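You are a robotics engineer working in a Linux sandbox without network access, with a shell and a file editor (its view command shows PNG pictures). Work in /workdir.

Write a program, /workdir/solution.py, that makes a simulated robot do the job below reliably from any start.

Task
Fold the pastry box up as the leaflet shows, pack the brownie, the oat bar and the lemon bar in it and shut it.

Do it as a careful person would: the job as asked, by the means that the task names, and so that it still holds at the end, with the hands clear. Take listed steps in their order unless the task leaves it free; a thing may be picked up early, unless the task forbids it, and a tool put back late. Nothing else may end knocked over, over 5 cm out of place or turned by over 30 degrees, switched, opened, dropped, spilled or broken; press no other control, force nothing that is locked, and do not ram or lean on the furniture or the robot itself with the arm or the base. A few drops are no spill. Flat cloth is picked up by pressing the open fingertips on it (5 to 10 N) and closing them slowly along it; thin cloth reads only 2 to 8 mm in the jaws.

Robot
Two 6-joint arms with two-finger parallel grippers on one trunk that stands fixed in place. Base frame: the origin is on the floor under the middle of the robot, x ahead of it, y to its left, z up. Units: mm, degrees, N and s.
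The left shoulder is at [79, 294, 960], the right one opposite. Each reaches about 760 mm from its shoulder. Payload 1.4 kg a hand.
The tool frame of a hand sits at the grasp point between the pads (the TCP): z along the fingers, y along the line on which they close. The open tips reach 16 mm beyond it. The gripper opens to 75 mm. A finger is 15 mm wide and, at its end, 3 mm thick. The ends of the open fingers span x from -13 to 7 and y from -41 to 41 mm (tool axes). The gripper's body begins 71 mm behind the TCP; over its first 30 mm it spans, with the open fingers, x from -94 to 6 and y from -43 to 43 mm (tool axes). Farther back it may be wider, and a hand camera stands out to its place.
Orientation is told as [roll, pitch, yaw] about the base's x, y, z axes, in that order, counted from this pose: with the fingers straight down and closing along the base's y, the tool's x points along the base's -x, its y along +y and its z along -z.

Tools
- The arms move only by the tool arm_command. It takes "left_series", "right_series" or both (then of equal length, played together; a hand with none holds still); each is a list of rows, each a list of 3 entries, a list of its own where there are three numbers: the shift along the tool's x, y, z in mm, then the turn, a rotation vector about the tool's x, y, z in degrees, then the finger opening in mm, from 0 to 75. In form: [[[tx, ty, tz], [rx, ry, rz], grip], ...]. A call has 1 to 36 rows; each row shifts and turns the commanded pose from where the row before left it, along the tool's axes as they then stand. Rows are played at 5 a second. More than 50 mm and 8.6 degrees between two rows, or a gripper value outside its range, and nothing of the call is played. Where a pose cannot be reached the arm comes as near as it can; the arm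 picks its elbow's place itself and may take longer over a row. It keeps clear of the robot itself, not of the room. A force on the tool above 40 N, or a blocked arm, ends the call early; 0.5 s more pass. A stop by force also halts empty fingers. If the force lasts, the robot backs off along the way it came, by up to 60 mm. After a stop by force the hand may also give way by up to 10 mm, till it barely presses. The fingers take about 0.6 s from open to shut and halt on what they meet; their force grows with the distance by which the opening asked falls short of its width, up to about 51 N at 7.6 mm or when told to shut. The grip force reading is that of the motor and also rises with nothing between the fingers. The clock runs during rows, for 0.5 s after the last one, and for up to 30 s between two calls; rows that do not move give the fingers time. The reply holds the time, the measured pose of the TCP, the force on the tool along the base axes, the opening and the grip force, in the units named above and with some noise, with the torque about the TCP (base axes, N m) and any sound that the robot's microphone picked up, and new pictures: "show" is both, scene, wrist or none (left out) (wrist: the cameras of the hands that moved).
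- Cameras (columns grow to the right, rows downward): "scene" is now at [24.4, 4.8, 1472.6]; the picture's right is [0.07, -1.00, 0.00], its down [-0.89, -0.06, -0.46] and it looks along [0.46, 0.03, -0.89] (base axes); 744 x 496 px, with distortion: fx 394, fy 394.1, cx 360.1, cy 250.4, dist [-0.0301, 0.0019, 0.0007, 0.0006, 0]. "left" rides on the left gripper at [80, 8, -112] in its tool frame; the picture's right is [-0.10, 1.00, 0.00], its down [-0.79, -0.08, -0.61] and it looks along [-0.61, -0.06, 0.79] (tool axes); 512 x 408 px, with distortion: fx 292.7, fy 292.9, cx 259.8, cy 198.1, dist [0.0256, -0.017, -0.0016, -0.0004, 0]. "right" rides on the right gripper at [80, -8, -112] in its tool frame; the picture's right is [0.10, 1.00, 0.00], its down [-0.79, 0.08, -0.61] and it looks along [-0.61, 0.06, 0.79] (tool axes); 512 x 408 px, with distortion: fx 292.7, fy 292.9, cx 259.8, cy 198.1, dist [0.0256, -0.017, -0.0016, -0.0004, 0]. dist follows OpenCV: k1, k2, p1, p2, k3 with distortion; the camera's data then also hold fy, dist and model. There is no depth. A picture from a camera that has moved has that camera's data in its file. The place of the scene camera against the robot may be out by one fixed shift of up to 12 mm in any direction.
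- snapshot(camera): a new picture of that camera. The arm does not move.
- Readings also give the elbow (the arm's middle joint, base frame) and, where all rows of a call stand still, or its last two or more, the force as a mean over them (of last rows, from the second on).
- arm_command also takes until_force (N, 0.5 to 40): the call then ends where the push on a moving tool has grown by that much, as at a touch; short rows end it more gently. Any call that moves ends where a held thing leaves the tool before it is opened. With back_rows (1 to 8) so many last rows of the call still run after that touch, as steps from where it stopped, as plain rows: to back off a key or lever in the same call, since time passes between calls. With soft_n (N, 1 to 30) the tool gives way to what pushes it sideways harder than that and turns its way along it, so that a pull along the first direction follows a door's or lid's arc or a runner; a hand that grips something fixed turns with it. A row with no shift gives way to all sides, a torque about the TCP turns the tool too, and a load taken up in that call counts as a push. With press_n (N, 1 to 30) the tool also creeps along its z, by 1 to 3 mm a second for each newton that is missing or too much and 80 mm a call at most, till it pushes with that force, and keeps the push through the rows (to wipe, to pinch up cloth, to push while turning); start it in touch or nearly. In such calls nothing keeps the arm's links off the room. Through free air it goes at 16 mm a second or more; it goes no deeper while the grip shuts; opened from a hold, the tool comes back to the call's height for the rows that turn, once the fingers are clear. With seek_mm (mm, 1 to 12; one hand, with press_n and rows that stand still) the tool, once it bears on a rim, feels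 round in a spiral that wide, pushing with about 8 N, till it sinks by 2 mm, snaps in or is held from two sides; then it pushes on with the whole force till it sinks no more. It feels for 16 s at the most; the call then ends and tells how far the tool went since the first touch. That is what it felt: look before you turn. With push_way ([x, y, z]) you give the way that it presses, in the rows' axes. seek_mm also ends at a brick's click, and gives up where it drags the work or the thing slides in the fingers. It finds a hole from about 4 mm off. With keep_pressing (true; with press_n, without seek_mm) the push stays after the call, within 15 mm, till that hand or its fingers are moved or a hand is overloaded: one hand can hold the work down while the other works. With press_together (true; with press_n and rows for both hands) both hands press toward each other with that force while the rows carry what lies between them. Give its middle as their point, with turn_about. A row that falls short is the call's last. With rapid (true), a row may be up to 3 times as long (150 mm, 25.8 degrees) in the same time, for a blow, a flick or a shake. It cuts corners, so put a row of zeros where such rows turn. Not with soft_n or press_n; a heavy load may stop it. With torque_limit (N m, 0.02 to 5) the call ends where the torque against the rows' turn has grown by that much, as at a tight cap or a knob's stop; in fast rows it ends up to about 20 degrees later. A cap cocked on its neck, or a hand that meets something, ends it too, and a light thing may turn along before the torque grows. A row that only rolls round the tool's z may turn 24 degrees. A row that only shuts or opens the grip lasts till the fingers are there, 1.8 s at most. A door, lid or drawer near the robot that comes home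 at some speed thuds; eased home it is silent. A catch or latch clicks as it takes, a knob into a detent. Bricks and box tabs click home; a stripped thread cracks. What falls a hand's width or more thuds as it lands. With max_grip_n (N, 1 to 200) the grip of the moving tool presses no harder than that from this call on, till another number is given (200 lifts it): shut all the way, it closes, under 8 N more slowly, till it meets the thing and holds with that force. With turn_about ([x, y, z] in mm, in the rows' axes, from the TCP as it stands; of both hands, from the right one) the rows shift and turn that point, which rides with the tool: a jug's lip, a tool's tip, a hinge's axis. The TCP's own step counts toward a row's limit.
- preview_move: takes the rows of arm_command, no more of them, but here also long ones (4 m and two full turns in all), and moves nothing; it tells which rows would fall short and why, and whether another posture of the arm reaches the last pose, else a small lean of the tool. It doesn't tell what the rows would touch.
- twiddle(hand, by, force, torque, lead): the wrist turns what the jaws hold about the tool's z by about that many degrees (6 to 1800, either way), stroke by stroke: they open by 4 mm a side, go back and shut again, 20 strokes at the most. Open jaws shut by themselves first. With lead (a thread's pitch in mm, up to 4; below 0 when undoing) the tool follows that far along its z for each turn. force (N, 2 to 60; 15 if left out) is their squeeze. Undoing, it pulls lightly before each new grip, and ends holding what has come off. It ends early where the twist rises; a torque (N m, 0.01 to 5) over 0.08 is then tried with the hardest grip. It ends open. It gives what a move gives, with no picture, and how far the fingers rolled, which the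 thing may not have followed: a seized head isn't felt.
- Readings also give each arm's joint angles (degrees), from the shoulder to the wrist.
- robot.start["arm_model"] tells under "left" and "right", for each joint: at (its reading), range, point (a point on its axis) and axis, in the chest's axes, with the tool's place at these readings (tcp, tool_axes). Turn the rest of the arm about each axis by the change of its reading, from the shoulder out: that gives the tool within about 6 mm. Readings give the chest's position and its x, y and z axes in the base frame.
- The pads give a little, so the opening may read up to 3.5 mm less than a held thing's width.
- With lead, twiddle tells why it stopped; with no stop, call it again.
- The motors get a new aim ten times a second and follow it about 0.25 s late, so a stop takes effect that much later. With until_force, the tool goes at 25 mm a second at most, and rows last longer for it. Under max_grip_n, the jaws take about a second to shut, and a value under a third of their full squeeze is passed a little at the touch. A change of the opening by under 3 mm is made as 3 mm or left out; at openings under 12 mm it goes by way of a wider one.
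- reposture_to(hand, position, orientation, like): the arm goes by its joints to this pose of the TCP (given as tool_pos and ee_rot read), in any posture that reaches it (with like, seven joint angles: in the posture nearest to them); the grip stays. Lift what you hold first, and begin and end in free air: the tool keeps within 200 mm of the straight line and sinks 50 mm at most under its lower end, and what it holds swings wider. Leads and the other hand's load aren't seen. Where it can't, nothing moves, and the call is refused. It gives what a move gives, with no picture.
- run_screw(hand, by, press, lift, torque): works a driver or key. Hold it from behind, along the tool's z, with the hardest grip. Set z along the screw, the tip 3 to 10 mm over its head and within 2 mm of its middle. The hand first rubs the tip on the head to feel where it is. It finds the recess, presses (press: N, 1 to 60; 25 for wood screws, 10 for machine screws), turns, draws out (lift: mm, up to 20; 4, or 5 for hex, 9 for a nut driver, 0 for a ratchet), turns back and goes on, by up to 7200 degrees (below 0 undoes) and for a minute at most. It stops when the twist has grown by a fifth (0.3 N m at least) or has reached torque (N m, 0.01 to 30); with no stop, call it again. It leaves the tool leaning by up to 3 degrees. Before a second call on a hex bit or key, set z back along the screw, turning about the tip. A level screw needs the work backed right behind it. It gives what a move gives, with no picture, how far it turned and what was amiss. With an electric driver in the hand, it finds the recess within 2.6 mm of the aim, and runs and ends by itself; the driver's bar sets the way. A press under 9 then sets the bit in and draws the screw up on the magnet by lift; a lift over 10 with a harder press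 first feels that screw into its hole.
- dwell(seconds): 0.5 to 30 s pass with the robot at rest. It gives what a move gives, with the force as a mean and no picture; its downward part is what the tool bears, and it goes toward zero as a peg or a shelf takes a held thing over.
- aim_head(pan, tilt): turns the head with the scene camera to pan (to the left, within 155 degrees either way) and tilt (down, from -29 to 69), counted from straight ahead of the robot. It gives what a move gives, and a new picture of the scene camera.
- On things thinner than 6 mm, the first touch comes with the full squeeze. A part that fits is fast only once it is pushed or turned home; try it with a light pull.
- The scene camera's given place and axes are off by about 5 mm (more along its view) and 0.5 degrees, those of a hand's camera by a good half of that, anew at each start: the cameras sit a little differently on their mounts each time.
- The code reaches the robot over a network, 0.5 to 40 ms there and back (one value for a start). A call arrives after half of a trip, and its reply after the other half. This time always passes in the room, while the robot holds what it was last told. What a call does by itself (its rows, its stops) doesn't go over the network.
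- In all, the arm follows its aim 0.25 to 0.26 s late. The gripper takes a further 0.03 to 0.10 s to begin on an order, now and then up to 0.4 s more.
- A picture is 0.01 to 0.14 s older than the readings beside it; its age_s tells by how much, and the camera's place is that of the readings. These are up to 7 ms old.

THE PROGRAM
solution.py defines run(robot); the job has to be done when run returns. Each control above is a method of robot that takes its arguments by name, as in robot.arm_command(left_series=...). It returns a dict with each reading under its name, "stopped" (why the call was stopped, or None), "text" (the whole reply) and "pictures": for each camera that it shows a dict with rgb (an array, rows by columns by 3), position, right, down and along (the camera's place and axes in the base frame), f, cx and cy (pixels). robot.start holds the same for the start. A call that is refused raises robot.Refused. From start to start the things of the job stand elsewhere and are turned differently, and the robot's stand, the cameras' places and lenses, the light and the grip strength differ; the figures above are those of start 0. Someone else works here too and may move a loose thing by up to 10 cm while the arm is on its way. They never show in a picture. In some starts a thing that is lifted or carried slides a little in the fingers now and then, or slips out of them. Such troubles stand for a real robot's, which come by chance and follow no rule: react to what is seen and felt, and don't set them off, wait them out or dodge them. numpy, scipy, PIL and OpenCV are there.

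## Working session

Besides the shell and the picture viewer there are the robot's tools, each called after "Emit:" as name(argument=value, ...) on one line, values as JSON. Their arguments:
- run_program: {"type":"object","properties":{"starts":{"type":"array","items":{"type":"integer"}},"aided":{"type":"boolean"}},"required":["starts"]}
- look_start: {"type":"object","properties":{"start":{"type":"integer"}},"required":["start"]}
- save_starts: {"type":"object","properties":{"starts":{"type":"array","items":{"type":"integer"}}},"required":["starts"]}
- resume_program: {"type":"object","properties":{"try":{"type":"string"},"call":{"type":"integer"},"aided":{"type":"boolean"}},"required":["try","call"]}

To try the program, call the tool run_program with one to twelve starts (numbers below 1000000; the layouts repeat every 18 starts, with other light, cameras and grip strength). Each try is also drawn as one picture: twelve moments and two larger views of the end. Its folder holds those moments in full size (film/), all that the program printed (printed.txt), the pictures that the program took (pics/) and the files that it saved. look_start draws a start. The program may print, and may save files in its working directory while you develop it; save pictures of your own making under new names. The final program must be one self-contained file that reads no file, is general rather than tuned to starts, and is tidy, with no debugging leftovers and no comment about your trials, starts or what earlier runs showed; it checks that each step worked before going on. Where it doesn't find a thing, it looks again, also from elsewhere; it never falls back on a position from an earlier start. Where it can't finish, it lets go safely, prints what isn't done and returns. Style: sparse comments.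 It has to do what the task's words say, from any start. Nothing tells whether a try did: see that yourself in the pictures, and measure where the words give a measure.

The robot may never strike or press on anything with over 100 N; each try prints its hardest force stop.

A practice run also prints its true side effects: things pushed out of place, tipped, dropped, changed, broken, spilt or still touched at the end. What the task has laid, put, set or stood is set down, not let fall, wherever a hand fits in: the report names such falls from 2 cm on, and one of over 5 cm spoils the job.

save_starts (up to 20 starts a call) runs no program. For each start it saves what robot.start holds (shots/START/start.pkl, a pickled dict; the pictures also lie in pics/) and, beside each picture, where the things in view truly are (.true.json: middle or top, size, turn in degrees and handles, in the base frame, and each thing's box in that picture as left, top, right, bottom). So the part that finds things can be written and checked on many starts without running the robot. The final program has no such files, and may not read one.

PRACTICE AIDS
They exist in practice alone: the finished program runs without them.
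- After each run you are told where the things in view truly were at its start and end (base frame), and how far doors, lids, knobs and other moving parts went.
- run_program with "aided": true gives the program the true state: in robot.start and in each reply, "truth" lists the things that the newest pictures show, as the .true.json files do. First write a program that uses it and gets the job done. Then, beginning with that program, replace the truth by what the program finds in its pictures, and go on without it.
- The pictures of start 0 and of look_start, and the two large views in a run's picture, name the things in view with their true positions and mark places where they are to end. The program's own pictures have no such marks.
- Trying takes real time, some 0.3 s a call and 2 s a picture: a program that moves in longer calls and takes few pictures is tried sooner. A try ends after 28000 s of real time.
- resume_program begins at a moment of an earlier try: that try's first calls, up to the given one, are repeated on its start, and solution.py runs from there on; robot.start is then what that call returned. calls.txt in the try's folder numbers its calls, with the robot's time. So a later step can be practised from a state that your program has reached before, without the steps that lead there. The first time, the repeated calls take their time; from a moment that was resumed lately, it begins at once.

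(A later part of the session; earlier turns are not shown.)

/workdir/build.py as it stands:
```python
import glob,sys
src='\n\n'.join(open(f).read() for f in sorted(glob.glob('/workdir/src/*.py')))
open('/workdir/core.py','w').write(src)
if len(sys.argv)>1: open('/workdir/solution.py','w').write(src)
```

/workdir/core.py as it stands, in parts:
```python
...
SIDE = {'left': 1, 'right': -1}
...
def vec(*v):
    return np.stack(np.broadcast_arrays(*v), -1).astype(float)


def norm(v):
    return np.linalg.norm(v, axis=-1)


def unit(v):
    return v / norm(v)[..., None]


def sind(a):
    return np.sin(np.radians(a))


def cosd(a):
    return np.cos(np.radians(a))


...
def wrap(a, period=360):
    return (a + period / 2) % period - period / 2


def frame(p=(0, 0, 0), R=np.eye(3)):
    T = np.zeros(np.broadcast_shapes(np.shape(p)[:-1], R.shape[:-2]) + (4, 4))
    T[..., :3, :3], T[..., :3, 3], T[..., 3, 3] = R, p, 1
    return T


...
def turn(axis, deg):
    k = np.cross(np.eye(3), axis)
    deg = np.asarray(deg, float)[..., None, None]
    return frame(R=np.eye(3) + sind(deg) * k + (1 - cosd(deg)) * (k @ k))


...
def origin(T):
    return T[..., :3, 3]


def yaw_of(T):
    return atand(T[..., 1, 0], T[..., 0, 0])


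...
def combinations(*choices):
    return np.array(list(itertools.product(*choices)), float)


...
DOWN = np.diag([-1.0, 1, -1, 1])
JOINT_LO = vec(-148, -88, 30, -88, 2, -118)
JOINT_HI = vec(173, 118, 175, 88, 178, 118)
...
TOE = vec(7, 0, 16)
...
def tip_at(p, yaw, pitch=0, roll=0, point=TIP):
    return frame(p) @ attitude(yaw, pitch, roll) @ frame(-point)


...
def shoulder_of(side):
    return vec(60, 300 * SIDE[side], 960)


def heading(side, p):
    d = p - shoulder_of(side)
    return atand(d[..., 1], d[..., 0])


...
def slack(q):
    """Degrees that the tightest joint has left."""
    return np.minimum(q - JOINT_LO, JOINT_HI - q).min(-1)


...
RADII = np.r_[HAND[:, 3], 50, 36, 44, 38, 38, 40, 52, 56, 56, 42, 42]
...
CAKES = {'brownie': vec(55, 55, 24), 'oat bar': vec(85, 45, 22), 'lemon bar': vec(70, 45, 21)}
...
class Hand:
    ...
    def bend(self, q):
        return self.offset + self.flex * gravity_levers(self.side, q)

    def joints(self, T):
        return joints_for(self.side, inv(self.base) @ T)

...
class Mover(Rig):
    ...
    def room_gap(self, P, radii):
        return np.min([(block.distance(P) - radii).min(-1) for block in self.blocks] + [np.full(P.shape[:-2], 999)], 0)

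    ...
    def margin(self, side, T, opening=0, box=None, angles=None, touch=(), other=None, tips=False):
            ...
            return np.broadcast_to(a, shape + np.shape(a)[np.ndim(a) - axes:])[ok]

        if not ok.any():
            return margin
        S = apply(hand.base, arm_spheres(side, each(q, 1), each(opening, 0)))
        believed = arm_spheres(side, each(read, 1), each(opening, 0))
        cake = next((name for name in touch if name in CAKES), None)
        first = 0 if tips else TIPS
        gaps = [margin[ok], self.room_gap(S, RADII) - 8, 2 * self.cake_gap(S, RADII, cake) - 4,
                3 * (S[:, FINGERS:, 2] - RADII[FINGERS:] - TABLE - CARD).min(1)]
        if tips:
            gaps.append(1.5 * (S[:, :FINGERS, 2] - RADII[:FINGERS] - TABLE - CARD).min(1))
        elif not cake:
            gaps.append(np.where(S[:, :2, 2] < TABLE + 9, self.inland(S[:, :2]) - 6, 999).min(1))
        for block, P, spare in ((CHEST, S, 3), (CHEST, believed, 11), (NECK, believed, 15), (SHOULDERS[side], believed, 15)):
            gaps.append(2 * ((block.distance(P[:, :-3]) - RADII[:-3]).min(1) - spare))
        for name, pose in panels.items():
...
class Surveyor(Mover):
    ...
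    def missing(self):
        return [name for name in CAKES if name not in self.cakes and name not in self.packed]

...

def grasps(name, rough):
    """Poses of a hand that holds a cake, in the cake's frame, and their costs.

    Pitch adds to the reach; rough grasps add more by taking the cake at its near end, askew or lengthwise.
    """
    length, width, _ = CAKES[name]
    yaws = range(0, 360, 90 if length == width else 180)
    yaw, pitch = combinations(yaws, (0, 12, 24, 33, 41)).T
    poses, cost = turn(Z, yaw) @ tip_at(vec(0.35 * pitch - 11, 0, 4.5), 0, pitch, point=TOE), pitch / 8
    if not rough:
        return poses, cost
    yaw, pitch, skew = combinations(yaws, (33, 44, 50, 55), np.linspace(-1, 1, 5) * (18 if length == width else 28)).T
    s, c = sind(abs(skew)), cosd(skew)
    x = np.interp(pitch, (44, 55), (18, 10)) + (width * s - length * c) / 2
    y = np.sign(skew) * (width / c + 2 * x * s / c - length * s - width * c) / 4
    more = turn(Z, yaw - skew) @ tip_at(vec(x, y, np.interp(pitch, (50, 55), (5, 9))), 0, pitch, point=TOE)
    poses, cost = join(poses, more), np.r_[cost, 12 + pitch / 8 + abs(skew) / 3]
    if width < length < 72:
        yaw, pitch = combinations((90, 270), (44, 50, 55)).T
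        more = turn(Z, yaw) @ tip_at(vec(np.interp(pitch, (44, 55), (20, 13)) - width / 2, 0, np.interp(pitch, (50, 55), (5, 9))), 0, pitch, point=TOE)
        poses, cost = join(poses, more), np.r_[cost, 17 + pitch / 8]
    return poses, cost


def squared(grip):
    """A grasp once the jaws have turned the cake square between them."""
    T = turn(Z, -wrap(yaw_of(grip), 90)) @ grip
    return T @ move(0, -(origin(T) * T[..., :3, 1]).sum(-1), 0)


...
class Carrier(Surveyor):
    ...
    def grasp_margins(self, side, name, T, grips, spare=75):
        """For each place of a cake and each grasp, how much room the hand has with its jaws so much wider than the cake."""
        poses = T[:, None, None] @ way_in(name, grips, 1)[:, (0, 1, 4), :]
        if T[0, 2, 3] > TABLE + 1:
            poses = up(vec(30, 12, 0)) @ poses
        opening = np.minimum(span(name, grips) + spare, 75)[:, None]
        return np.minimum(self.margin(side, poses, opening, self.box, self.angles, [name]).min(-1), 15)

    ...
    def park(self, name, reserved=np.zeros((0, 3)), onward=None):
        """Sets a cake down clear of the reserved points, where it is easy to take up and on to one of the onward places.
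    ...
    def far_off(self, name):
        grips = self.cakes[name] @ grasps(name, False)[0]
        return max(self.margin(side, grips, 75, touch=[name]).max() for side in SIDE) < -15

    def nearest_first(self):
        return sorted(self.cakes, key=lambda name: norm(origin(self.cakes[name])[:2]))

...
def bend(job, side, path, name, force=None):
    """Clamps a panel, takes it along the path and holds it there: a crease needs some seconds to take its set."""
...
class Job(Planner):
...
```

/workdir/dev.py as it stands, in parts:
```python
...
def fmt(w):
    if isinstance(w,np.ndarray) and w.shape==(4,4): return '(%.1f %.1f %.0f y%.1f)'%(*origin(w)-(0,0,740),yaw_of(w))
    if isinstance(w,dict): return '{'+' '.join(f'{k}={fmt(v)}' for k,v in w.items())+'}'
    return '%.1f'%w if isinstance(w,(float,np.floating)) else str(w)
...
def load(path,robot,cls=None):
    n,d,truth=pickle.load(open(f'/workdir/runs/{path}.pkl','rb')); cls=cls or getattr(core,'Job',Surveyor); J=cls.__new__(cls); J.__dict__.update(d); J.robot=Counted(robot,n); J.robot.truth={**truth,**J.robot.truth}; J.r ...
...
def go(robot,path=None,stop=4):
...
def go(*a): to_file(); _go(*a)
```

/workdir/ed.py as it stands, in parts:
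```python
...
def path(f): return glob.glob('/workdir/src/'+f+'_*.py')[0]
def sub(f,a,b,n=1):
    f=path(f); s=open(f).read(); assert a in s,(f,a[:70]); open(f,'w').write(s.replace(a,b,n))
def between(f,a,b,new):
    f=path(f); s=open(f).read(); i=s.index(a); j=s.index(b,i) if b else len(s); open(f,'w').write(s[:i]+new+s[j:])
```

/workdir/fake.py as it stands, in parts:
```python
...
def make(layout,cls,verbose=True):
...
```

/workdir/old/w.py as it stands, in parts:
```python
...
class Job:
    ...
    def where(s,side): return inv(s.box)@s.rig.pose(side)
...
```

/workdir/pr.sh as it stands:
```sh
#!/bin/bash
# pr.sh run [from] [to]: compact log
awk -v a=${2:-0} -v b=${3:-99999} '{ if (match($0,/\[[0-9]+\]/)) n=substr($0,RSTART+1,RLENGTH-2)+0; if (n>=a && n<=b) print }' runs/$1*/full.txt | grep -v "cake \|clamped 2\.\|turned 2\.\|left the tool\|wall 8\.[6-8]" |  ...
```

```bash
cd /workdir; ls bak runs | head -150; grep -l "def tow" -r bak old 2>/dev/null
```

```text
bak:
src084
src090
src094

runs:
002_start7
003_start7
004_start0
005_start15
006_start15
007_start15
008_start15
009_start15
010_start15
011_start15
012_start17
013_start17
013_start3
014_start17
015_start17
016_start17
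017_start17
018_start17
019_start17
020_start17
021_start17
022_start17
023_start17
024_start17
025_start17
026_start17
027_start17
028_start17
029_start17
030_start17
031_start17
032_start17
033_start17
034_start17
035_start17
036_start17
037_start17
038_start15
039_start15
040_start15
041_start15
042_start15
043_start15
044_start15
045_start15
046_start15
047_start15
048_start15
049_start15
050_start15
051_start15
052_start15
053_start15
054_start15
055_start15
056_start15
057_start15
058_start15
059_start15
060_start15
061_start15
062_start15
063_start15
064_start15
065_start15
066_start15
067_start15
068_start15
069_start15
070_start15
071_start15
072_start19
072_start20
072_start24
073_start15
074_start20
075_start15
076_start12
076_start15
076_start2
077_start15
077_start2
078_start15
079_start15
080_start15
081_start15
082_start15
083_start15
084_start15
085_start0
085_start3
086_start3
088_start0
088_start3
088_start4
088_start9
089_start0
089_start3
089_start5
089_start9
090_start16
090_start18
090_start21
090_start23
090_start25
090_start27
091_start27
092_start27
093_start27
094_start29
094_start33
094_start36
094_start43
095_start29
```

```bash
cd /workdir && cat > t9.py <<'E'
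from fake import *
for lay in range(18):
    J=make(lay,Job)
    for name,T in J.cakes.items():
        if J.far_off(name):
            grips,eff=grasps(name,True); s=''
            for side in SIDE:
                m=J.grasp_margins(side,name,T[None],grips)[0]; i=(m-eff+100*(m>0)).argmax()
                s+=' | %s d%.0f rel%.0f best %.0f eff %.0f (n=%d)'%(side,norm((origin(T)-shoulder_of(side))[:2]),wrap(yaw_of(T)-heading(side,origin(T)),180 if name!='brownie' else 90),m[i],eff[i],(m>0).sum())
            print(lay,name,fmt(T),s)
E
python3 t9.py; cat src/g_survey.py
```

```text
0 lemon bar (603.0 98.0 0 y63.0)  | left d579 rel83 best 15 eff 22 (n=6) | right d673 rel27 best 15 eff 23 (n=7)
1 brownie (541.0 -214.0 0 y-152.0)  | left d704 rel-15 best -17 eff 19 (n=0) | right d489 rel18 best 8 eff 22 (n=4)
3 oat bar (650.0 108.0 0 y114.0)  | left d620 rel-48 best 15 eff 18 (n=10) | right d717 rel79 best -263 eff 28 (n=0)
4 lemon bar (698.0 66.0 0 y-113.0)  | left d680 rel87 best 15 eff 23 (n=2) | right d736 rel37 best -141 eff 28 (n=0)
5 lemon bar (626.0 72.0 0 y83.0)  | left d610 rel-75 best 15 eff 22 (n=4) | right d677 rel50 best 12 eff 24 (n=3)
7 lemon bar (653.0 -423.0 0 y103.0)  | left d935 rel-26 best -572 eff 24 (n=0) | right d606 rel-65 best 14 eff 22 (n=7)
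9 lemon bar (681.0 84.0 0 y59.0)  | left d657 rel78 best 5 eff 24 (n=2) | right d730 rel27 best -121 eff 24 (n=0)
10 lemon bar (646.0 17.0 0 y26.0)  | left d651 rel52 best 15 eff 23 (n=7) | right d666 rel-2 best 15 eff 18 (n=13)
11 oat bar (645.0 -12.0 0 y-67.0)  | left d663 rel-39 best 15 eff 18 (n=8) | right d652 rel87 best -188 eff 28 (n=0)
11 lemon bar (715.0 154.0 0 y72.0)  | left d671 rel85 best -4 eff 24 (n=0) | right d797 rel37 best -264 eff 28 (n=0)
12 lemon bar (710.0 -9.0 0 y127.0)  | left d720 rel-28 best 3 eff 24 (n=2) | right d712 rel-77 best -18 eff 24 (n=0)
13 brownie (712.0 -9.0 0 y-95.0)  | left d722 rel20 best -18 eff 22 (n=0) | right d714 rel-29 best -34 eff 25 (n=0)
13 lemon bar (611.0 -128.0 0 y114.0)  | left d698 rel-28 best 12 eff 19 (n=5) | right d577 rel-83 best 15 eff 22 (n=6)
16 lemon bar (674.0 -67.0 0 y155.0)  | left d715 rel6 best 12 eff 19 (n=3) | right d657 rel-46 best 12 eff 19 (n=6)
# ---------------------------------------------------------------- calibration on the flat blank

def finger_tip(view, guess):
    """The pixel of a dark fingertip that points up in the picture, in front of the card."""
    u, v = np.round(guess).astype(int)
    patch = cv2.GaussianBlur(view.rgb[v - 22:v + 30, u - 26:u + 27, 0].astype(np.float32), (0, 0), 0.6)
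    bright, dark = np.median(patch[:20]), np.percentile(patch[-10:], 8)
    if dark > 0.65 * bright:
        return None
    cover = np.clip((bright - patch) / (bright - dark), 0, 1)
    solid = cv2.morphologyEx((cover > 0.5).astype(np.uint8), cv2.MORPH_OPEN, np.ones((3, 3), np.uint8))
    _, labels = cv2.connectedComponents(solid)
    low = labels[-1][labels[-1] > 0]
    if not len(low):
        return None
    finger = labels == np.bincount(low).argmax()
    top = np.flatnonzero(finger.any(1))[0]
    cover *= cv2.dilate(finger.astype(np.uint8), np.ones((5, 5), np.uint8))
    width = cover.sum(1)
    if not 4 < top < 38 or width[top + 3] > 12:
        return None
    row = np.interp(2.5, np.maximum.accumulate(width[top - 3:top + 4]), np.arange(top - 3, top + 4))
    rows = slice(top, top + 3)
    column = (cover[rows] * np.arange(53)).sum() / cover[rows].sum()
    return vec(u - 26 + column, v - 22 + row)


def see_tips(hand, view, T, opening):
    """Fingertips that stand out against the card; T is the camera's pose in the box frame."""
    seen = []
    for point in [vec(6, 0, 16)] if opening < 4 else [vec(6, s * (opening / 2 + 0.9), 16) for s in (1, -1)]:
        guess = view.pixels(point, hand.lens)
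        pixel = finger_tip(view, guess)
        around = view.rays(guess + lattice((-28, 0, 28), (-24, 0, 28))[:, :2], T)
        if pixel is not None and np.isfinite(card_distance(origin(T), around, {})).sum() > 7:
            seen.append((view, point, pixel))
    return seen


def fit_arm(hand):
    """Fits the arm's errors to its shots (read pose, camera's pose, whitening) and tips (view, point, pixel)."""
    if not hand.shots:
        return np.inf
    read, seen, whiten = (np.array(column) for column in zip(*hand.shots))

    def errors(x):
        hand.adopt(x)
        poses = whiten @ twist(inv(seen) @ hand.true(read) @ hand.mount)[..., None]
        pixels = [(view.pixels(point, hand.mount) - pixel) / 0.8 for view, point, pixel in hand.tips]
        return np.concatenate([poses.ravel(), *pixels, x / hand.SPREAD])

    fit = least_squares(errors, hand.errors, loss='soft_l1', f_scale=3, x_scale=hand.SPREAD, max_nfev=10)
    hand.adopt(fit.x)
    return np.median(abs(fit.fun[:6 * len(read)]))


class Moved(Failed):
    pass


class Surveyor(Mover):
    """Finds the things in the room and calibrates the cameras and arms on the blank."""
    lost_at = vec(550, 0, TABLE)

    def survey(self):
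        views = [self.view('scene')]
        rests = {'left': tip_at(vec(250, 380, 950), 15), 'right': tip_at(vec(200, -170, 950), 43)}
        for side in SIDE:
            self.fly(side, rests[side], 0)
        views = [self.turn_head(pan, 58) for pan in (40, 0)][::-1] + views
        self.eye = views[0].T
        for _ in range(3):
            self.map_room(views)
            self.clear_view(self.workspace())
            views = [self.look('scene')] + views
            if self.calibrate_head(views[0]):
                break
        else:
            raise Failed('could not find the blank')
        self.map_room(views)
        self.calibrate(8, 4)
        self.anchor([self.look('scene')] + views)
        self.calibrated_at = self.box

    def workspace(self):
        return apply(self.table, lattice(np.arange(-350, 541, 45), np.arange(20, 440, 45)))

    def clear_view(self, points):
        points = points[~CHEST.hides(origin(self.eye), points)]
        for side in SIDE:
            if side not in self.busy and len(points):
                self.stand_aside(side, points)

    def map_room(self, views):
        for view in views:
            view.T = self.head_shift @ view.told @ self.head_error
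        self.box, self.last_view = find_box(views, {}), views[0]
        plan = Plan(views)
        self.table, self.grey = find_table(plan, self.box)
        self.leaflet = find_leaflet(plan, origin(views[0].T), self.table, self.grey)
        self.blocks = furniture(self.table) + [leaflet_block(self.leaflet)]
        self.cakes = {}
        self.see_cakes(views)

    def card_on_ray(self, view, P):
        """How far beyond each point the view's ray through it meets the card."""
        eye, P = apply(inv(self.box), origin(view.T)), apply(inv(self.box), P)
        return card_distance(eye, unit(P - eye), self.angles) - norm(P - eye)

    def missing(self):
        return [name for name in CAKES if name not in self.cakes and name not in self.packed]

    def see_cakes(self, views):
        """Forgets the cakes that the first view shows to be gone, and looks for all that are missing."""
        def in_tray(P):
            return (abs(apply(inv(self.box), P)[..., :2]) < 85).all(-1)

        def possible(P):
            Q = apply(inv(self.table), P)
            ok = (abs(Q[..., 0]) < TABLE_SIZE[0] / 2) & (Q[..., 1] > 0) & (Q[..., 1] < 520) | in_tray(P)
            ok &= ~self.blocks[-1].hides(origin(views[0].T), P, 10)
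            ok[ok] = self.card_on_ray(views[0], P[ok]) > 0
            return ok

        doubted = []
        for name, T in self.all_cakes().items():
            now, shown, seen = self.trace(views[0], name, self.grey, T, (5, 5, 10))
            if seen > 0.6 and (shown < 0.4 * seen or apart(now, T)[0] > 14):
                self.note('gone', name, now, shown, seen)
                if name in self.packed:
                    doubted.append(name)
                else:
                    self.lose(name)
        for name in self.missing() + doubted:
            view, guess = spot_cake(views, name, self.grey, possible)
            T, shown, seen = self.trace(view, name, self.grey, guess, (8, 8, 50))
            self.note('cake', name, T, shown, seen)
            if shown < (0.65 if name in doubted else max(0.3, 0.45 * seen)):
                continue
            if in_tray(origin(T)) and locked(self.angles):
                self.packed[name] = inv(self.box) @ up(CARD) @ T
            else:
                self.cakes[name] = T
                self.packed.pop(name, None)

    def trace(self, view, name, grey, guess, spread):
        return fit_cake(view, name, grey, guess, spread, lambda P: self.card_on_ray(view, P) < 0)

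    def lose(self, name):
        self.lost_at = origin(self.cakes.pop(name))

    def seek_cakes(self):
        """Looks round for cakes that are missing, first where one was lost, then where the arms have hidden the table."""
        points = self.workspace()
        points = points[~CHEST.hides(origin(self.eye), points, 10)]
        unseen = np.ones(len(points), bool)
        for attempt, pan in enumerate((0, 0, 35, -35, 0)):
            if self.missing():
                near = unseen & (norm(points - self.lost_at) < 160)
                wanted = near if attempt < 2 and near.any() else unseen
                self.clear_view(points[wanted] if wanted.any() else points)
                view = self.turn_head(pan, 58)
                self.see_cakes([view])
                unseen &= ~view.sees(points)
        self.turn_head(0, 58)
        if self.missing():
            raise Failed(f'cannot find the {self.missing()[0]}')

    def observe(self, loose=None, views=(), guesses=()):
        """Finds the box anew, with the loose angles (name: how far off it may be); views are hand pictures of it."""
        def fit(guess, anew):
            angles = {**self.angles, **guess}
            box = find_box(views, angles, self.box) if anew else self.box
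            for name, spread in loose.items():
                angles = best_angles(views, box, angles, name, spread)
            return fit_box(views, box, angles, loose, reaches=(12, 8, 5, 3, 3))

        loose, free = loose or {}, ('back', 'lid') if locked(self.angles) else (*SIDES, 'front', 'inner')
        if self.angles.get('back', 0) > 20:
            loose = {'back': 3, 'lid': 1.5, **loose}
        for attempt in range(4):
            self.clear_view(apply(self.box, surface(self.angles, 60)) if attempt < 2 else self.workspace())
            views = [self.look('scene'), *(views if attempt == 0 else ())]
            box, angles, agree, expected = max((fit(guess, attempt) for guess in ({}, *guesses)), key=lambda found: found[2] - found[3] / 2)
            self.note('observe', box, {n: angles[n] for n in loose}, agree, expected, views)
            if agree > max(40, 0.55 * expected):
                self.box, self.angles, self.last_view = box, angles, views[0]
                self.see_cakes(views[:1])
                return
            if attempt:
                loose = {**loose, **{name: max(loose.get(name, 0), 7) for name in free if self.angles.get(name, 0) > 5}}
        raise Failed('lost sight of the box')

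    def compare(self):
        """A new view, the box's shift since it was last seen, and how many edge points that both show agree now and agreed then."""
        view = self.look('scene')
        views = copy.copy(view), copy.copy(self.last_view)
        views[0].arms = views[1].arms = view.arms + self.last_view.arms
        (now, _, agree, _), (then, _, expected, _) = map(self.check, views)
        return view, now @ inv(then), agree, expected

    def check(self, view):
        return fit_box([view], self.box, self.angles, spread=(4, 4, 1), reaches=(8, 5, 3, 3))

    def follow(self):
        """Takes in a small shift of the box, as a pressing finger may make."""
        view, shift, agree, expected = self.compare()
        self.note('follow', *apart(shift @ self.box, self.box), agree, expected)
        if agree > max(80, 0.75 * expected):
            self.box, self.last_view = shift @ self.box, view

    def has_come_to(self, changes, loose):
        """In the middle of a step: whether the box is as it should be by now."""
        box, angles, agree, expected = fit_box([self.look('scene')], self.box, {**self.angles, **changes}, loose, (4, 4, 1), (12, 8, 5, 3, 3))
        self.note('hold on', *apart(box, self.box), {n: angles[n] for n in loose}, agree, expected)
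        return expected < 80 or agree > 0.5 * expected and apart(box, self.box)[0] < 12

    def make_sure(self, side):
        """Raises if the box is no longer where it was last seen; where the arms hide it, that hand's camera tells."""
        _, shift, agree, expected = self.compare()
        distance, angle = apart(shift @ self.box, self.box)
        moved = agree < 0.5 * expected or distance > 3 or angle > 1.2
        self.note('sure', distance, angle, agree, expected)
        if expected < 40:
            _, _, agree, expected = self.check(self.look(side))
            self.note('sure by hand', agree, expected)
            moved = agree < 0.25 * expected - 8
        if moved:
            raise Moved('the box has been moved')

    def calibrate_head(self, view):
        """Fits the scene camera's error and the blank's place to one picture of the blank."""
        box = find_box([view], {})
        T, whiten, count = locate_camera(view, inv(box) @ view.T, {}, (4, 3))

        def errors(x):
            seen = box @ move(x[0], x[1], 0) @ turn(Z, x[2]) @ T
            return np.r_[whiten @ twist(inv(seen) @ view.told @ nudge(x[3:])), x[3:] / (7, 7, 9, 0.5, 0.5, 0.5)]

        if count >= 120:
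            self.head_error = nudge(least_squares(errors, np.zeros(9)).x[3:])
        return count >= 120

    def calibration_poses(self, side, count):
        """Free poses from which the hand's camera sees much of the blank, as different as may be."""
        hand = self.hands[side]
        x, y = combinations((-50, 0, 50), range(-150, 231, 55)).T[..., None]
        swivel, pitch, roll, height = np.array([(0, 0, 0, 70), (55, 0, 0, 70), (-55, 0, 0, 70), (0, 35, 0, 70), (30, 10, 28, 70),
                                                (-30, 10, -28, 70), (0, 18, 0, 85), (35, 25, -20, 85), (-35, 25, 20, 85),
                                                (0, 38, 0, 150), (25, 35, -15, 150), (-25, 35, 15, 150)]).T
        centre = apply(self.box, vec(x, y, 0))
        R = attitude(heading(side, centre) + swivel, pitch, roll)
        ray = apply(R, vec(-0.35, 0, 0.94))
        camera = centre + ray * ((height + 120) / ray[..., 2])[..., None]
        T = (frame(camera) @ R @ move(-80, 0, 112))[centre[:, 0, 0] > 215].reshape(-1, 4, 4)
        T = T[(self.margin(side, T, 75, tips=True) > 24) & (hand.joints(T)[:, 1] > -20)]
        q = hand.joints(T) * (2, 2, 1, 1, 1, 0.5)
        far = norm(origin(T) - origin(self.box)) / 5 + (T[:, 2, 3] - TABLE) / 3
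        chosen = list(far.argsort()[:1])
        while len(chosen) < min(count, len(T)):
            chosen.append((norm(q[:, None] - q[chosen]).min(1) - 0.5 * far).argmax())
        return T[sorted(set(chosen), key=lambda i: q[i, 5])]

    def calibrate(self, count, tips):
        """Takes so many pictures of the blank with each hand and fits the arm to all that it has taken."""
        for side in SIDE:
            hand = self.hands[side]
            for attempt in range(4):
                earlier, before = list(hand.shots), self.box
                misfit = self.take_shots(side, count + attempt)
                self.observe()
                distance, angle = apart(before, self.box)
                self.note('calibrated', side, len(hand.shots), len(hand.tips), misfit, hand.errors)
                if distance > 1.5 or angle > 0.4 or misfit > 1.2:
                    hand.shots = earlier
                    hand.adopt(0 * hand.errors)
                    fit_arm(hand)
                elif len(hand.shots) - len(earlier) > count / 2 and len(hand.tips) >= tips:
                    break
            else:
                raise Failed(f'could not calibrate the {side} arm')

    def take_shots(self, side, count):
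        hand, misfit = self.hands[side], np.inf
        poses = self.calibration_poses(side, count)
        self.stand_aside(OTHER[side], avoid=hand.spheres(poses, 75))
        for i, pose in enumerate(poses[self.free_margin(side, poses, 75) > 12]):
            self.fly(side, pose, 75 * (i % 2))
            view = self.look(side)
            guesses = [(0, 0)] if hand.shots else [(0, 0), (4, 0), (-4, 0), (0, 4), (0, -4)]
            T, whiten, points = max((locate_camera(view, inv(self.box) @ view.T @ turn(X, a) @ turn(Y, b), self.angles) for a, b in guesses),
                                    key=lambda found: found[2])
            if points >= 60:
                hand.shots.append((view.read, self.box @ T, whiten))
                hand.tips += see_tips(hand, view, T, self.opening(side))
                misfit = fit_arm(hand)
        return misfit

    def anchor(self, views):
        """Moves the scene camera's frame onto the robot's, as the arms tell it."""
        shift = np.mean([hand.errors[10:12] for hand in self.hands.values()], 0)
        self.head_shift = move(*-shift, 0)
        for hand in self.hands.values():
            hand.adopt(np.r_[hand.errors[:10], hand.errors[10:12] - shift, hand.errors[12:]])
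            hand.shots = [(read, self.head_shift @ seen, whiten) for read, seen, whiten in hand.shots]
        self.map_room(views)

    def note(self, *words):
        pass
```

```bash
cd /workdir && cat > t9.py <<'E'
from fake import *
import pickle
st=pickle.load(open('shots/0/start.pkl','rb'))
for j in st['arm_model']['right']['joints'] if 'joints' in st['arm_model']['right'] else [st['arm_model']['right']]: print(j)
def nips(name,pitch,z,depth):
    length,width,_=CAKES[name]
    yaws = range(0, 360, 90 if length == width else 180)
    yaw, skew = combinations(yaws, np.linspace(-1, 1, 9) * (18 if length == width else 28)).T
    s, c = sind(abs(skew)), cosd(skew)
    x = depth + (width * s - length * c) / 2
    y = np.sign(skew) * (width / c + 2 * x * s / c - length * s - width * c) / 4
    return turn(Z, yaw - skew) @ tip_at(vec(x, y, z), 0, pitch, point=TOE), skew
for lay,name in ((13,'brownie'),(12,'lemon bar'),(11,'lemon bar'),(9,'lemon bar'),(4,'lemon bar')):
    J=make(lay,Job); T=J.cakes[name]
    for pitch,z in ((55,9),(57,12),(59,16)):
      for depth in (10,6):
        g,skew=nips(name,pitch,z,depth); s=''
        for side in SIDE:
            h=J.hands[side]; P=T@g
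            u=unit((origin(T)-shoulder_of(side))*(1,1,0))
            d=np.arange(-40,80,1.); q=h.joints(frame(-d[:,None,None]*u)@P); ok=slack(q-h.bend(q))>2
            need=np.where(ok.any(0),d[ok.argmax(0)],99); i=need.argmin()
            s+=' %s need %.0f skew %.0f'%(side,need[i],skew[i])
        print(lay,pitch,z,depth,s)
E
python3 t9.py
```

```text
{'at': [-27.25, 5.06, 0.0, 106.26, 68.35, 90.47, -27.1], 'range': [[-148.0, 173.0], [-88.0, 118.0], [0.0, 0.0], [2.0, 175.0], [-88.0, 88.0], [2.0, 178.0], [-118.0, 118.0]], 'point': [[60.0, -300.0, -40.9], [77.8, -309.1, 0.0], [77.8, -309.1, 0.0], [98.5, -319.8, 263.0], [320.8, -434.3, 229.8], [356.3, -452.6, 156.0], [321.2, -434.9, 120.5]], 'axis': [[0.0, 0.0, 1.0], [0.4578, 0.889, 0.0], [0.0, 0.0, 0.0], [0.4578, 0.889, 0.0], [0.4578, 0.889, 0.0], [-0.889, 0.4578, -0.0058], [0.0013, -0.01, -1.0]], 'slides': [False, False, False, False, False, False, False], 'tcp': [277.4, -436.1, -10.6], 'tool_axes': [[-1.0, 0.0025, -0.0014], [0.0026, 0.9999, -0.01], [0.0013, -0.01, -1.0]]}
13 55 9 10  left need 4 skew 9 right need 2 skew -18
13 55 9 6  left need 0 skew 9 right need -2 skew -18
13 57 12 10  left need -2 skew 9 right need -4 skew -18
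13 57 12 6  left need -6 skew 9 right need -8 skew -18
13 59 16 10  left need -8 skew 9 right need -10 skew -18
13 59 16 6  left need -12 skew 9 right need -14 skew -18
12 55 9 10  left need -1 skew -21 right need 71 skew -28
12 55 9 6  left need -5 skew -21 right need 70 skew -28
12 57 12 10  left need -8 skew -21 right need 66 skew -28
12 57 12 6  left need -12 skew -21 right need 65 skew -28
12 59 16 10  left need -14 skew -21 right need 62 skew -28
12 59 16 6  left need -18 skew -21 right need 61 skew -28
11 55 9 10  left need 54 skew 28 right need 99 skew -28
11 55 9 6  left need 54 skew 28 right need 78 skew 28
11 57 12 10  left need 51 skew 28 right need 76 skew 28
11 57 12 6  left need 51 skew 28 right need 72 skew 28
11 59 16 10  left need 47 skew 28 right need 70 skew 28
11 59 16 6  left need 47 skew 28 right need 66 skew 28
9 55 9 10  left need 19 skew 28 right need 9 skew 21
9 55 9 6  left need 19 skew 28 right need 5 skew 21
9 57 12 10  left need 15 skew 28 right need 3 skew 21
9 57 12 6  left need 14 skew 28 right need -1 skew 21
9 59 16 10  left need 11 skew 28 right need -3 skew 21
9 59 16 6  left need 10 skew 28 right need -7 skew 21
4 55 9 10  left need 72 skew 28 right need 20 skew 28
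4 55 9 6  left need 73 skew 28 right need 17 skew 28
4 57 12 10  left need 69 skew 28 right need 14 skew 28
4 57 12 6  left need 70 skew 28 right need 10 skew 28
4 59 16 10  left need 66 skew 28 right need 8 skew 28
4 59 16 6  left need 67 skew 28 right need 4 skew 28
```

```bash
cd /workdir && cat > e1.py <<'E'
from ed import *
sub('b','JOINT_LO = vec(-148, -88, 30, -88, 2, -118)','JOINT_LO = vec(-148, -88, 25, -88, 2, -118)')
between('h','def grasps(name, rough):','def squared(grip):','''def grasps(name, rough):
    """Poses of a hand that holds a cake, in the cake's frame, and their costs.

    Pitch adds to the reach; rough grasps add more by taking the cake at its near end, askew or lengthwise.
    """
    def by_its_end(yaws, across, along, skews):
        pitches = np.array([33, 44, 50, 55, 57, 59])
        lows = np.interp(pitches, (50, 55, 59), (5, 9, 16))  # the camera under the hand has to clear the table
        yaw, pitch, skew = combinations(yaws, pitches[lows < height - 7], skews).T
        s, c = sind(abs(skew)), cosd(skew)
        x = np.interp(pitch, (44, 55), (18, 11)) + (across * s - along * c) / 2
        y = np.sign(skew) * (across / c + 2 * x * s / c - along * s - across * c) / 4
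        toe = vec(x, y, np.interp(pitch, pitches, lows))
        return turn(Z, yaw - skew) @ tip_at(toe, 0, pitch, point=TOE), np.interp(pitch, (33, 55, 59), (16, 19, 24)) + abs(skew) / 3

    length, width, height = CAKES[name]
    yaws = range(0, 360, 90 if length == width else 180)
    yaw, pitch = combinations(yaws, (0, 12, 24, 33, 41)).T
    found = [(turn(Z, yaw) @ tip_at(vec(0.35 * pitch - 11, 0, 4.5), 0, pitch, point=TOE), pitch / 8)]
    if rough:
        found.append(by_its_end(yaws, width, length, np.linspace(-1, 1, 5) * (18 if length == width else 28)))
    if rough and width < length < 72:
        poses, cost = by_its_end((90, 270), length, width, [0])
        found.append((poses, cost + 14))
    return [np.concatenate(column) for column in zip(*found)]


''')
sub('f',"self.room_gap(S, RADII) - 8, 2 *","self.room_gap(S, RADII) - (0 if cake and not tips else 8), 2 *")
E
cat ed.py; python3 e1.py && python3 build.py && cat > t9.py <<'E'
from fake import *
for lay in (0,1,3,4,5,7,9,10,11,12,13,16):
    J=make(lay,Job); print(lay,[n for n in J.cakes if J.far_off(n)]); t=time.time()
    for k in range(8):
        if not any(J.park(name) for name in J.nearest_first() if J.far_off(name)): break
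    print('->',[n for n in J.cakes if J.far_off(n)],round(time.time()-t))
E
python3 t9.py
```

```text
import glob
def path(f): return glob.glob('/workdir/src/'+f+'_*.py')[0]
def sub(f,a,b,n=1):
    f=path(f); s=open(f).read(); assert a in s,(f,a[:70]); open(f,'w').write(s.replace(a,b,n))
def between(f,a,b,new):
    f=path(f); s=open(f).read(); i=s.index(a); j=s.index(b,i) if b else len(s); open(f,'w').write(s[:i]+new+s[j:])
0 ['lemon bar']
  carry lemon bar right (603.0 98.0 0 y63.0) (612.2 96.5 0 y12.5) [-15.2  -1.7   5. ] 50.0
-> [] 1
1 ['brownie']
  carry brownie right (541.0 -214.0 0 y-152.0) (467.5 -210.2 0 y-154.6) [16.5 -0.   9. ] 55.0
-> [] 2
3 ['oat bar']
  carry oat bar left (650.0 108.0 0 y114.0) (649.3 145.9 0 y-165.9) [24.5 -0.   5. ] 44.0
-> [] 1
4 ['lemon bar']
  carry lemon bar left (698.0 66.0 0 y-113.0) (644.2 152.4 0 y-44.8) [-0.  -8.3  5. ] 50.0
-> [] 1
5 ['lemon bar']
  carry lemon bar left (626.0 72.0 0 y83.0) (627.5 80.9 0 y134.3) [ 4.9 -4.2  5. ] 44.0
-> [] 1
7 ['lemon bar']
  carry lemon bar right (653.0 -423.0 0 y103.0) (622.0 -395.0 0 y180.0) [15.2 -1.7  5. ] 50.0
-> [] 2
9 ['lemon bar']
  carry lemon bar left (681.0 84.0 0 y59.0) (574.3 137.4 0 y107.4) [0.  8.3 5. ] 50.0
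-> [] 1
10 ['lemon bar']
  carry lemon bar right (646.0 17.0 0 y26.0) (613.4 -27.0 0 y43.7) [-17.   0.   5.] 44.0
-> [] 1
11 ['oat bar', 'lemon bar']
  carry oat bar left (645.0 -12.0 0 y-67.0) (620.5 37.6 0 y-16.8) [-28.3   0.    5. ] 50.0
  carry lemon bar left (715.0 154.0 0 y72.0) (641.2 155.8 0 y133.2) [ 0.  11.5  9. ] 55.0
-> [] 2
12 ['lemon bar']
  carry lemon bar left (710.0 -9.0 0 y127.0) (485.1 -96.7 0 y103.5) [18.4 -1.3  9. ] 55.0
-> [] 1
13 ['brownie', 'lemon bar']
  carry lemon bar left (611.0 -128.0 0 y114.0) (567.7 -147.9 0 y165.3) [15.2 -1.7  5. ] 50.0
  carry brownie left (712.0 -9.0 0 y-95.0) (651.6 39.2 0 y-104.7) [ -0.  -16.5  12.5] 57.0
-> [] 3
16 ['lemon bar']
  carry lemon bar right (674.0 -67.0 0 y155.0) (650.6 -123.3 0 y-165.6) [15.2 -1.7  5. ] 50.0
-> [] 1
```

```bash
cd /workdir && cat >> dev.py <<'E'
def until(test):
    """makes the job end when test(job) holds at the start of an advance"""
    adv=core.Job.advance
    def a(s):
        if test(s): raise SystemError('stop here')
        return adv(s)
    core.Job.advance=a
E
cat > solution.py <<'E'
import sys; sys.path.insert(0,'/workdir')
from dev import *
until(lambda J: not J.missing() and not any(map(J.far_off,J.cakes)))
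def run(robot): go(robot,None,4)
E
cat pq.sh
```

```text
#!/bin/bash
# pq.sh run [from] [to]: only steps, angles and troubles
./pr.sh "$@" | grep -v "rubbed\|sure by\|calibrated\|squeezed\|follow 0\|follow 1\|clamped 1\|turned 1\|pressed\|wall 9\|lowered\|heard\|HELD" | sed -E 's/ err \[.*//; s/; the commanded.*//; s/\(the readings.*//; s/ 0 y/ y/g' | grep -v "obs [0-9/]*$" | cut -c1-125
```

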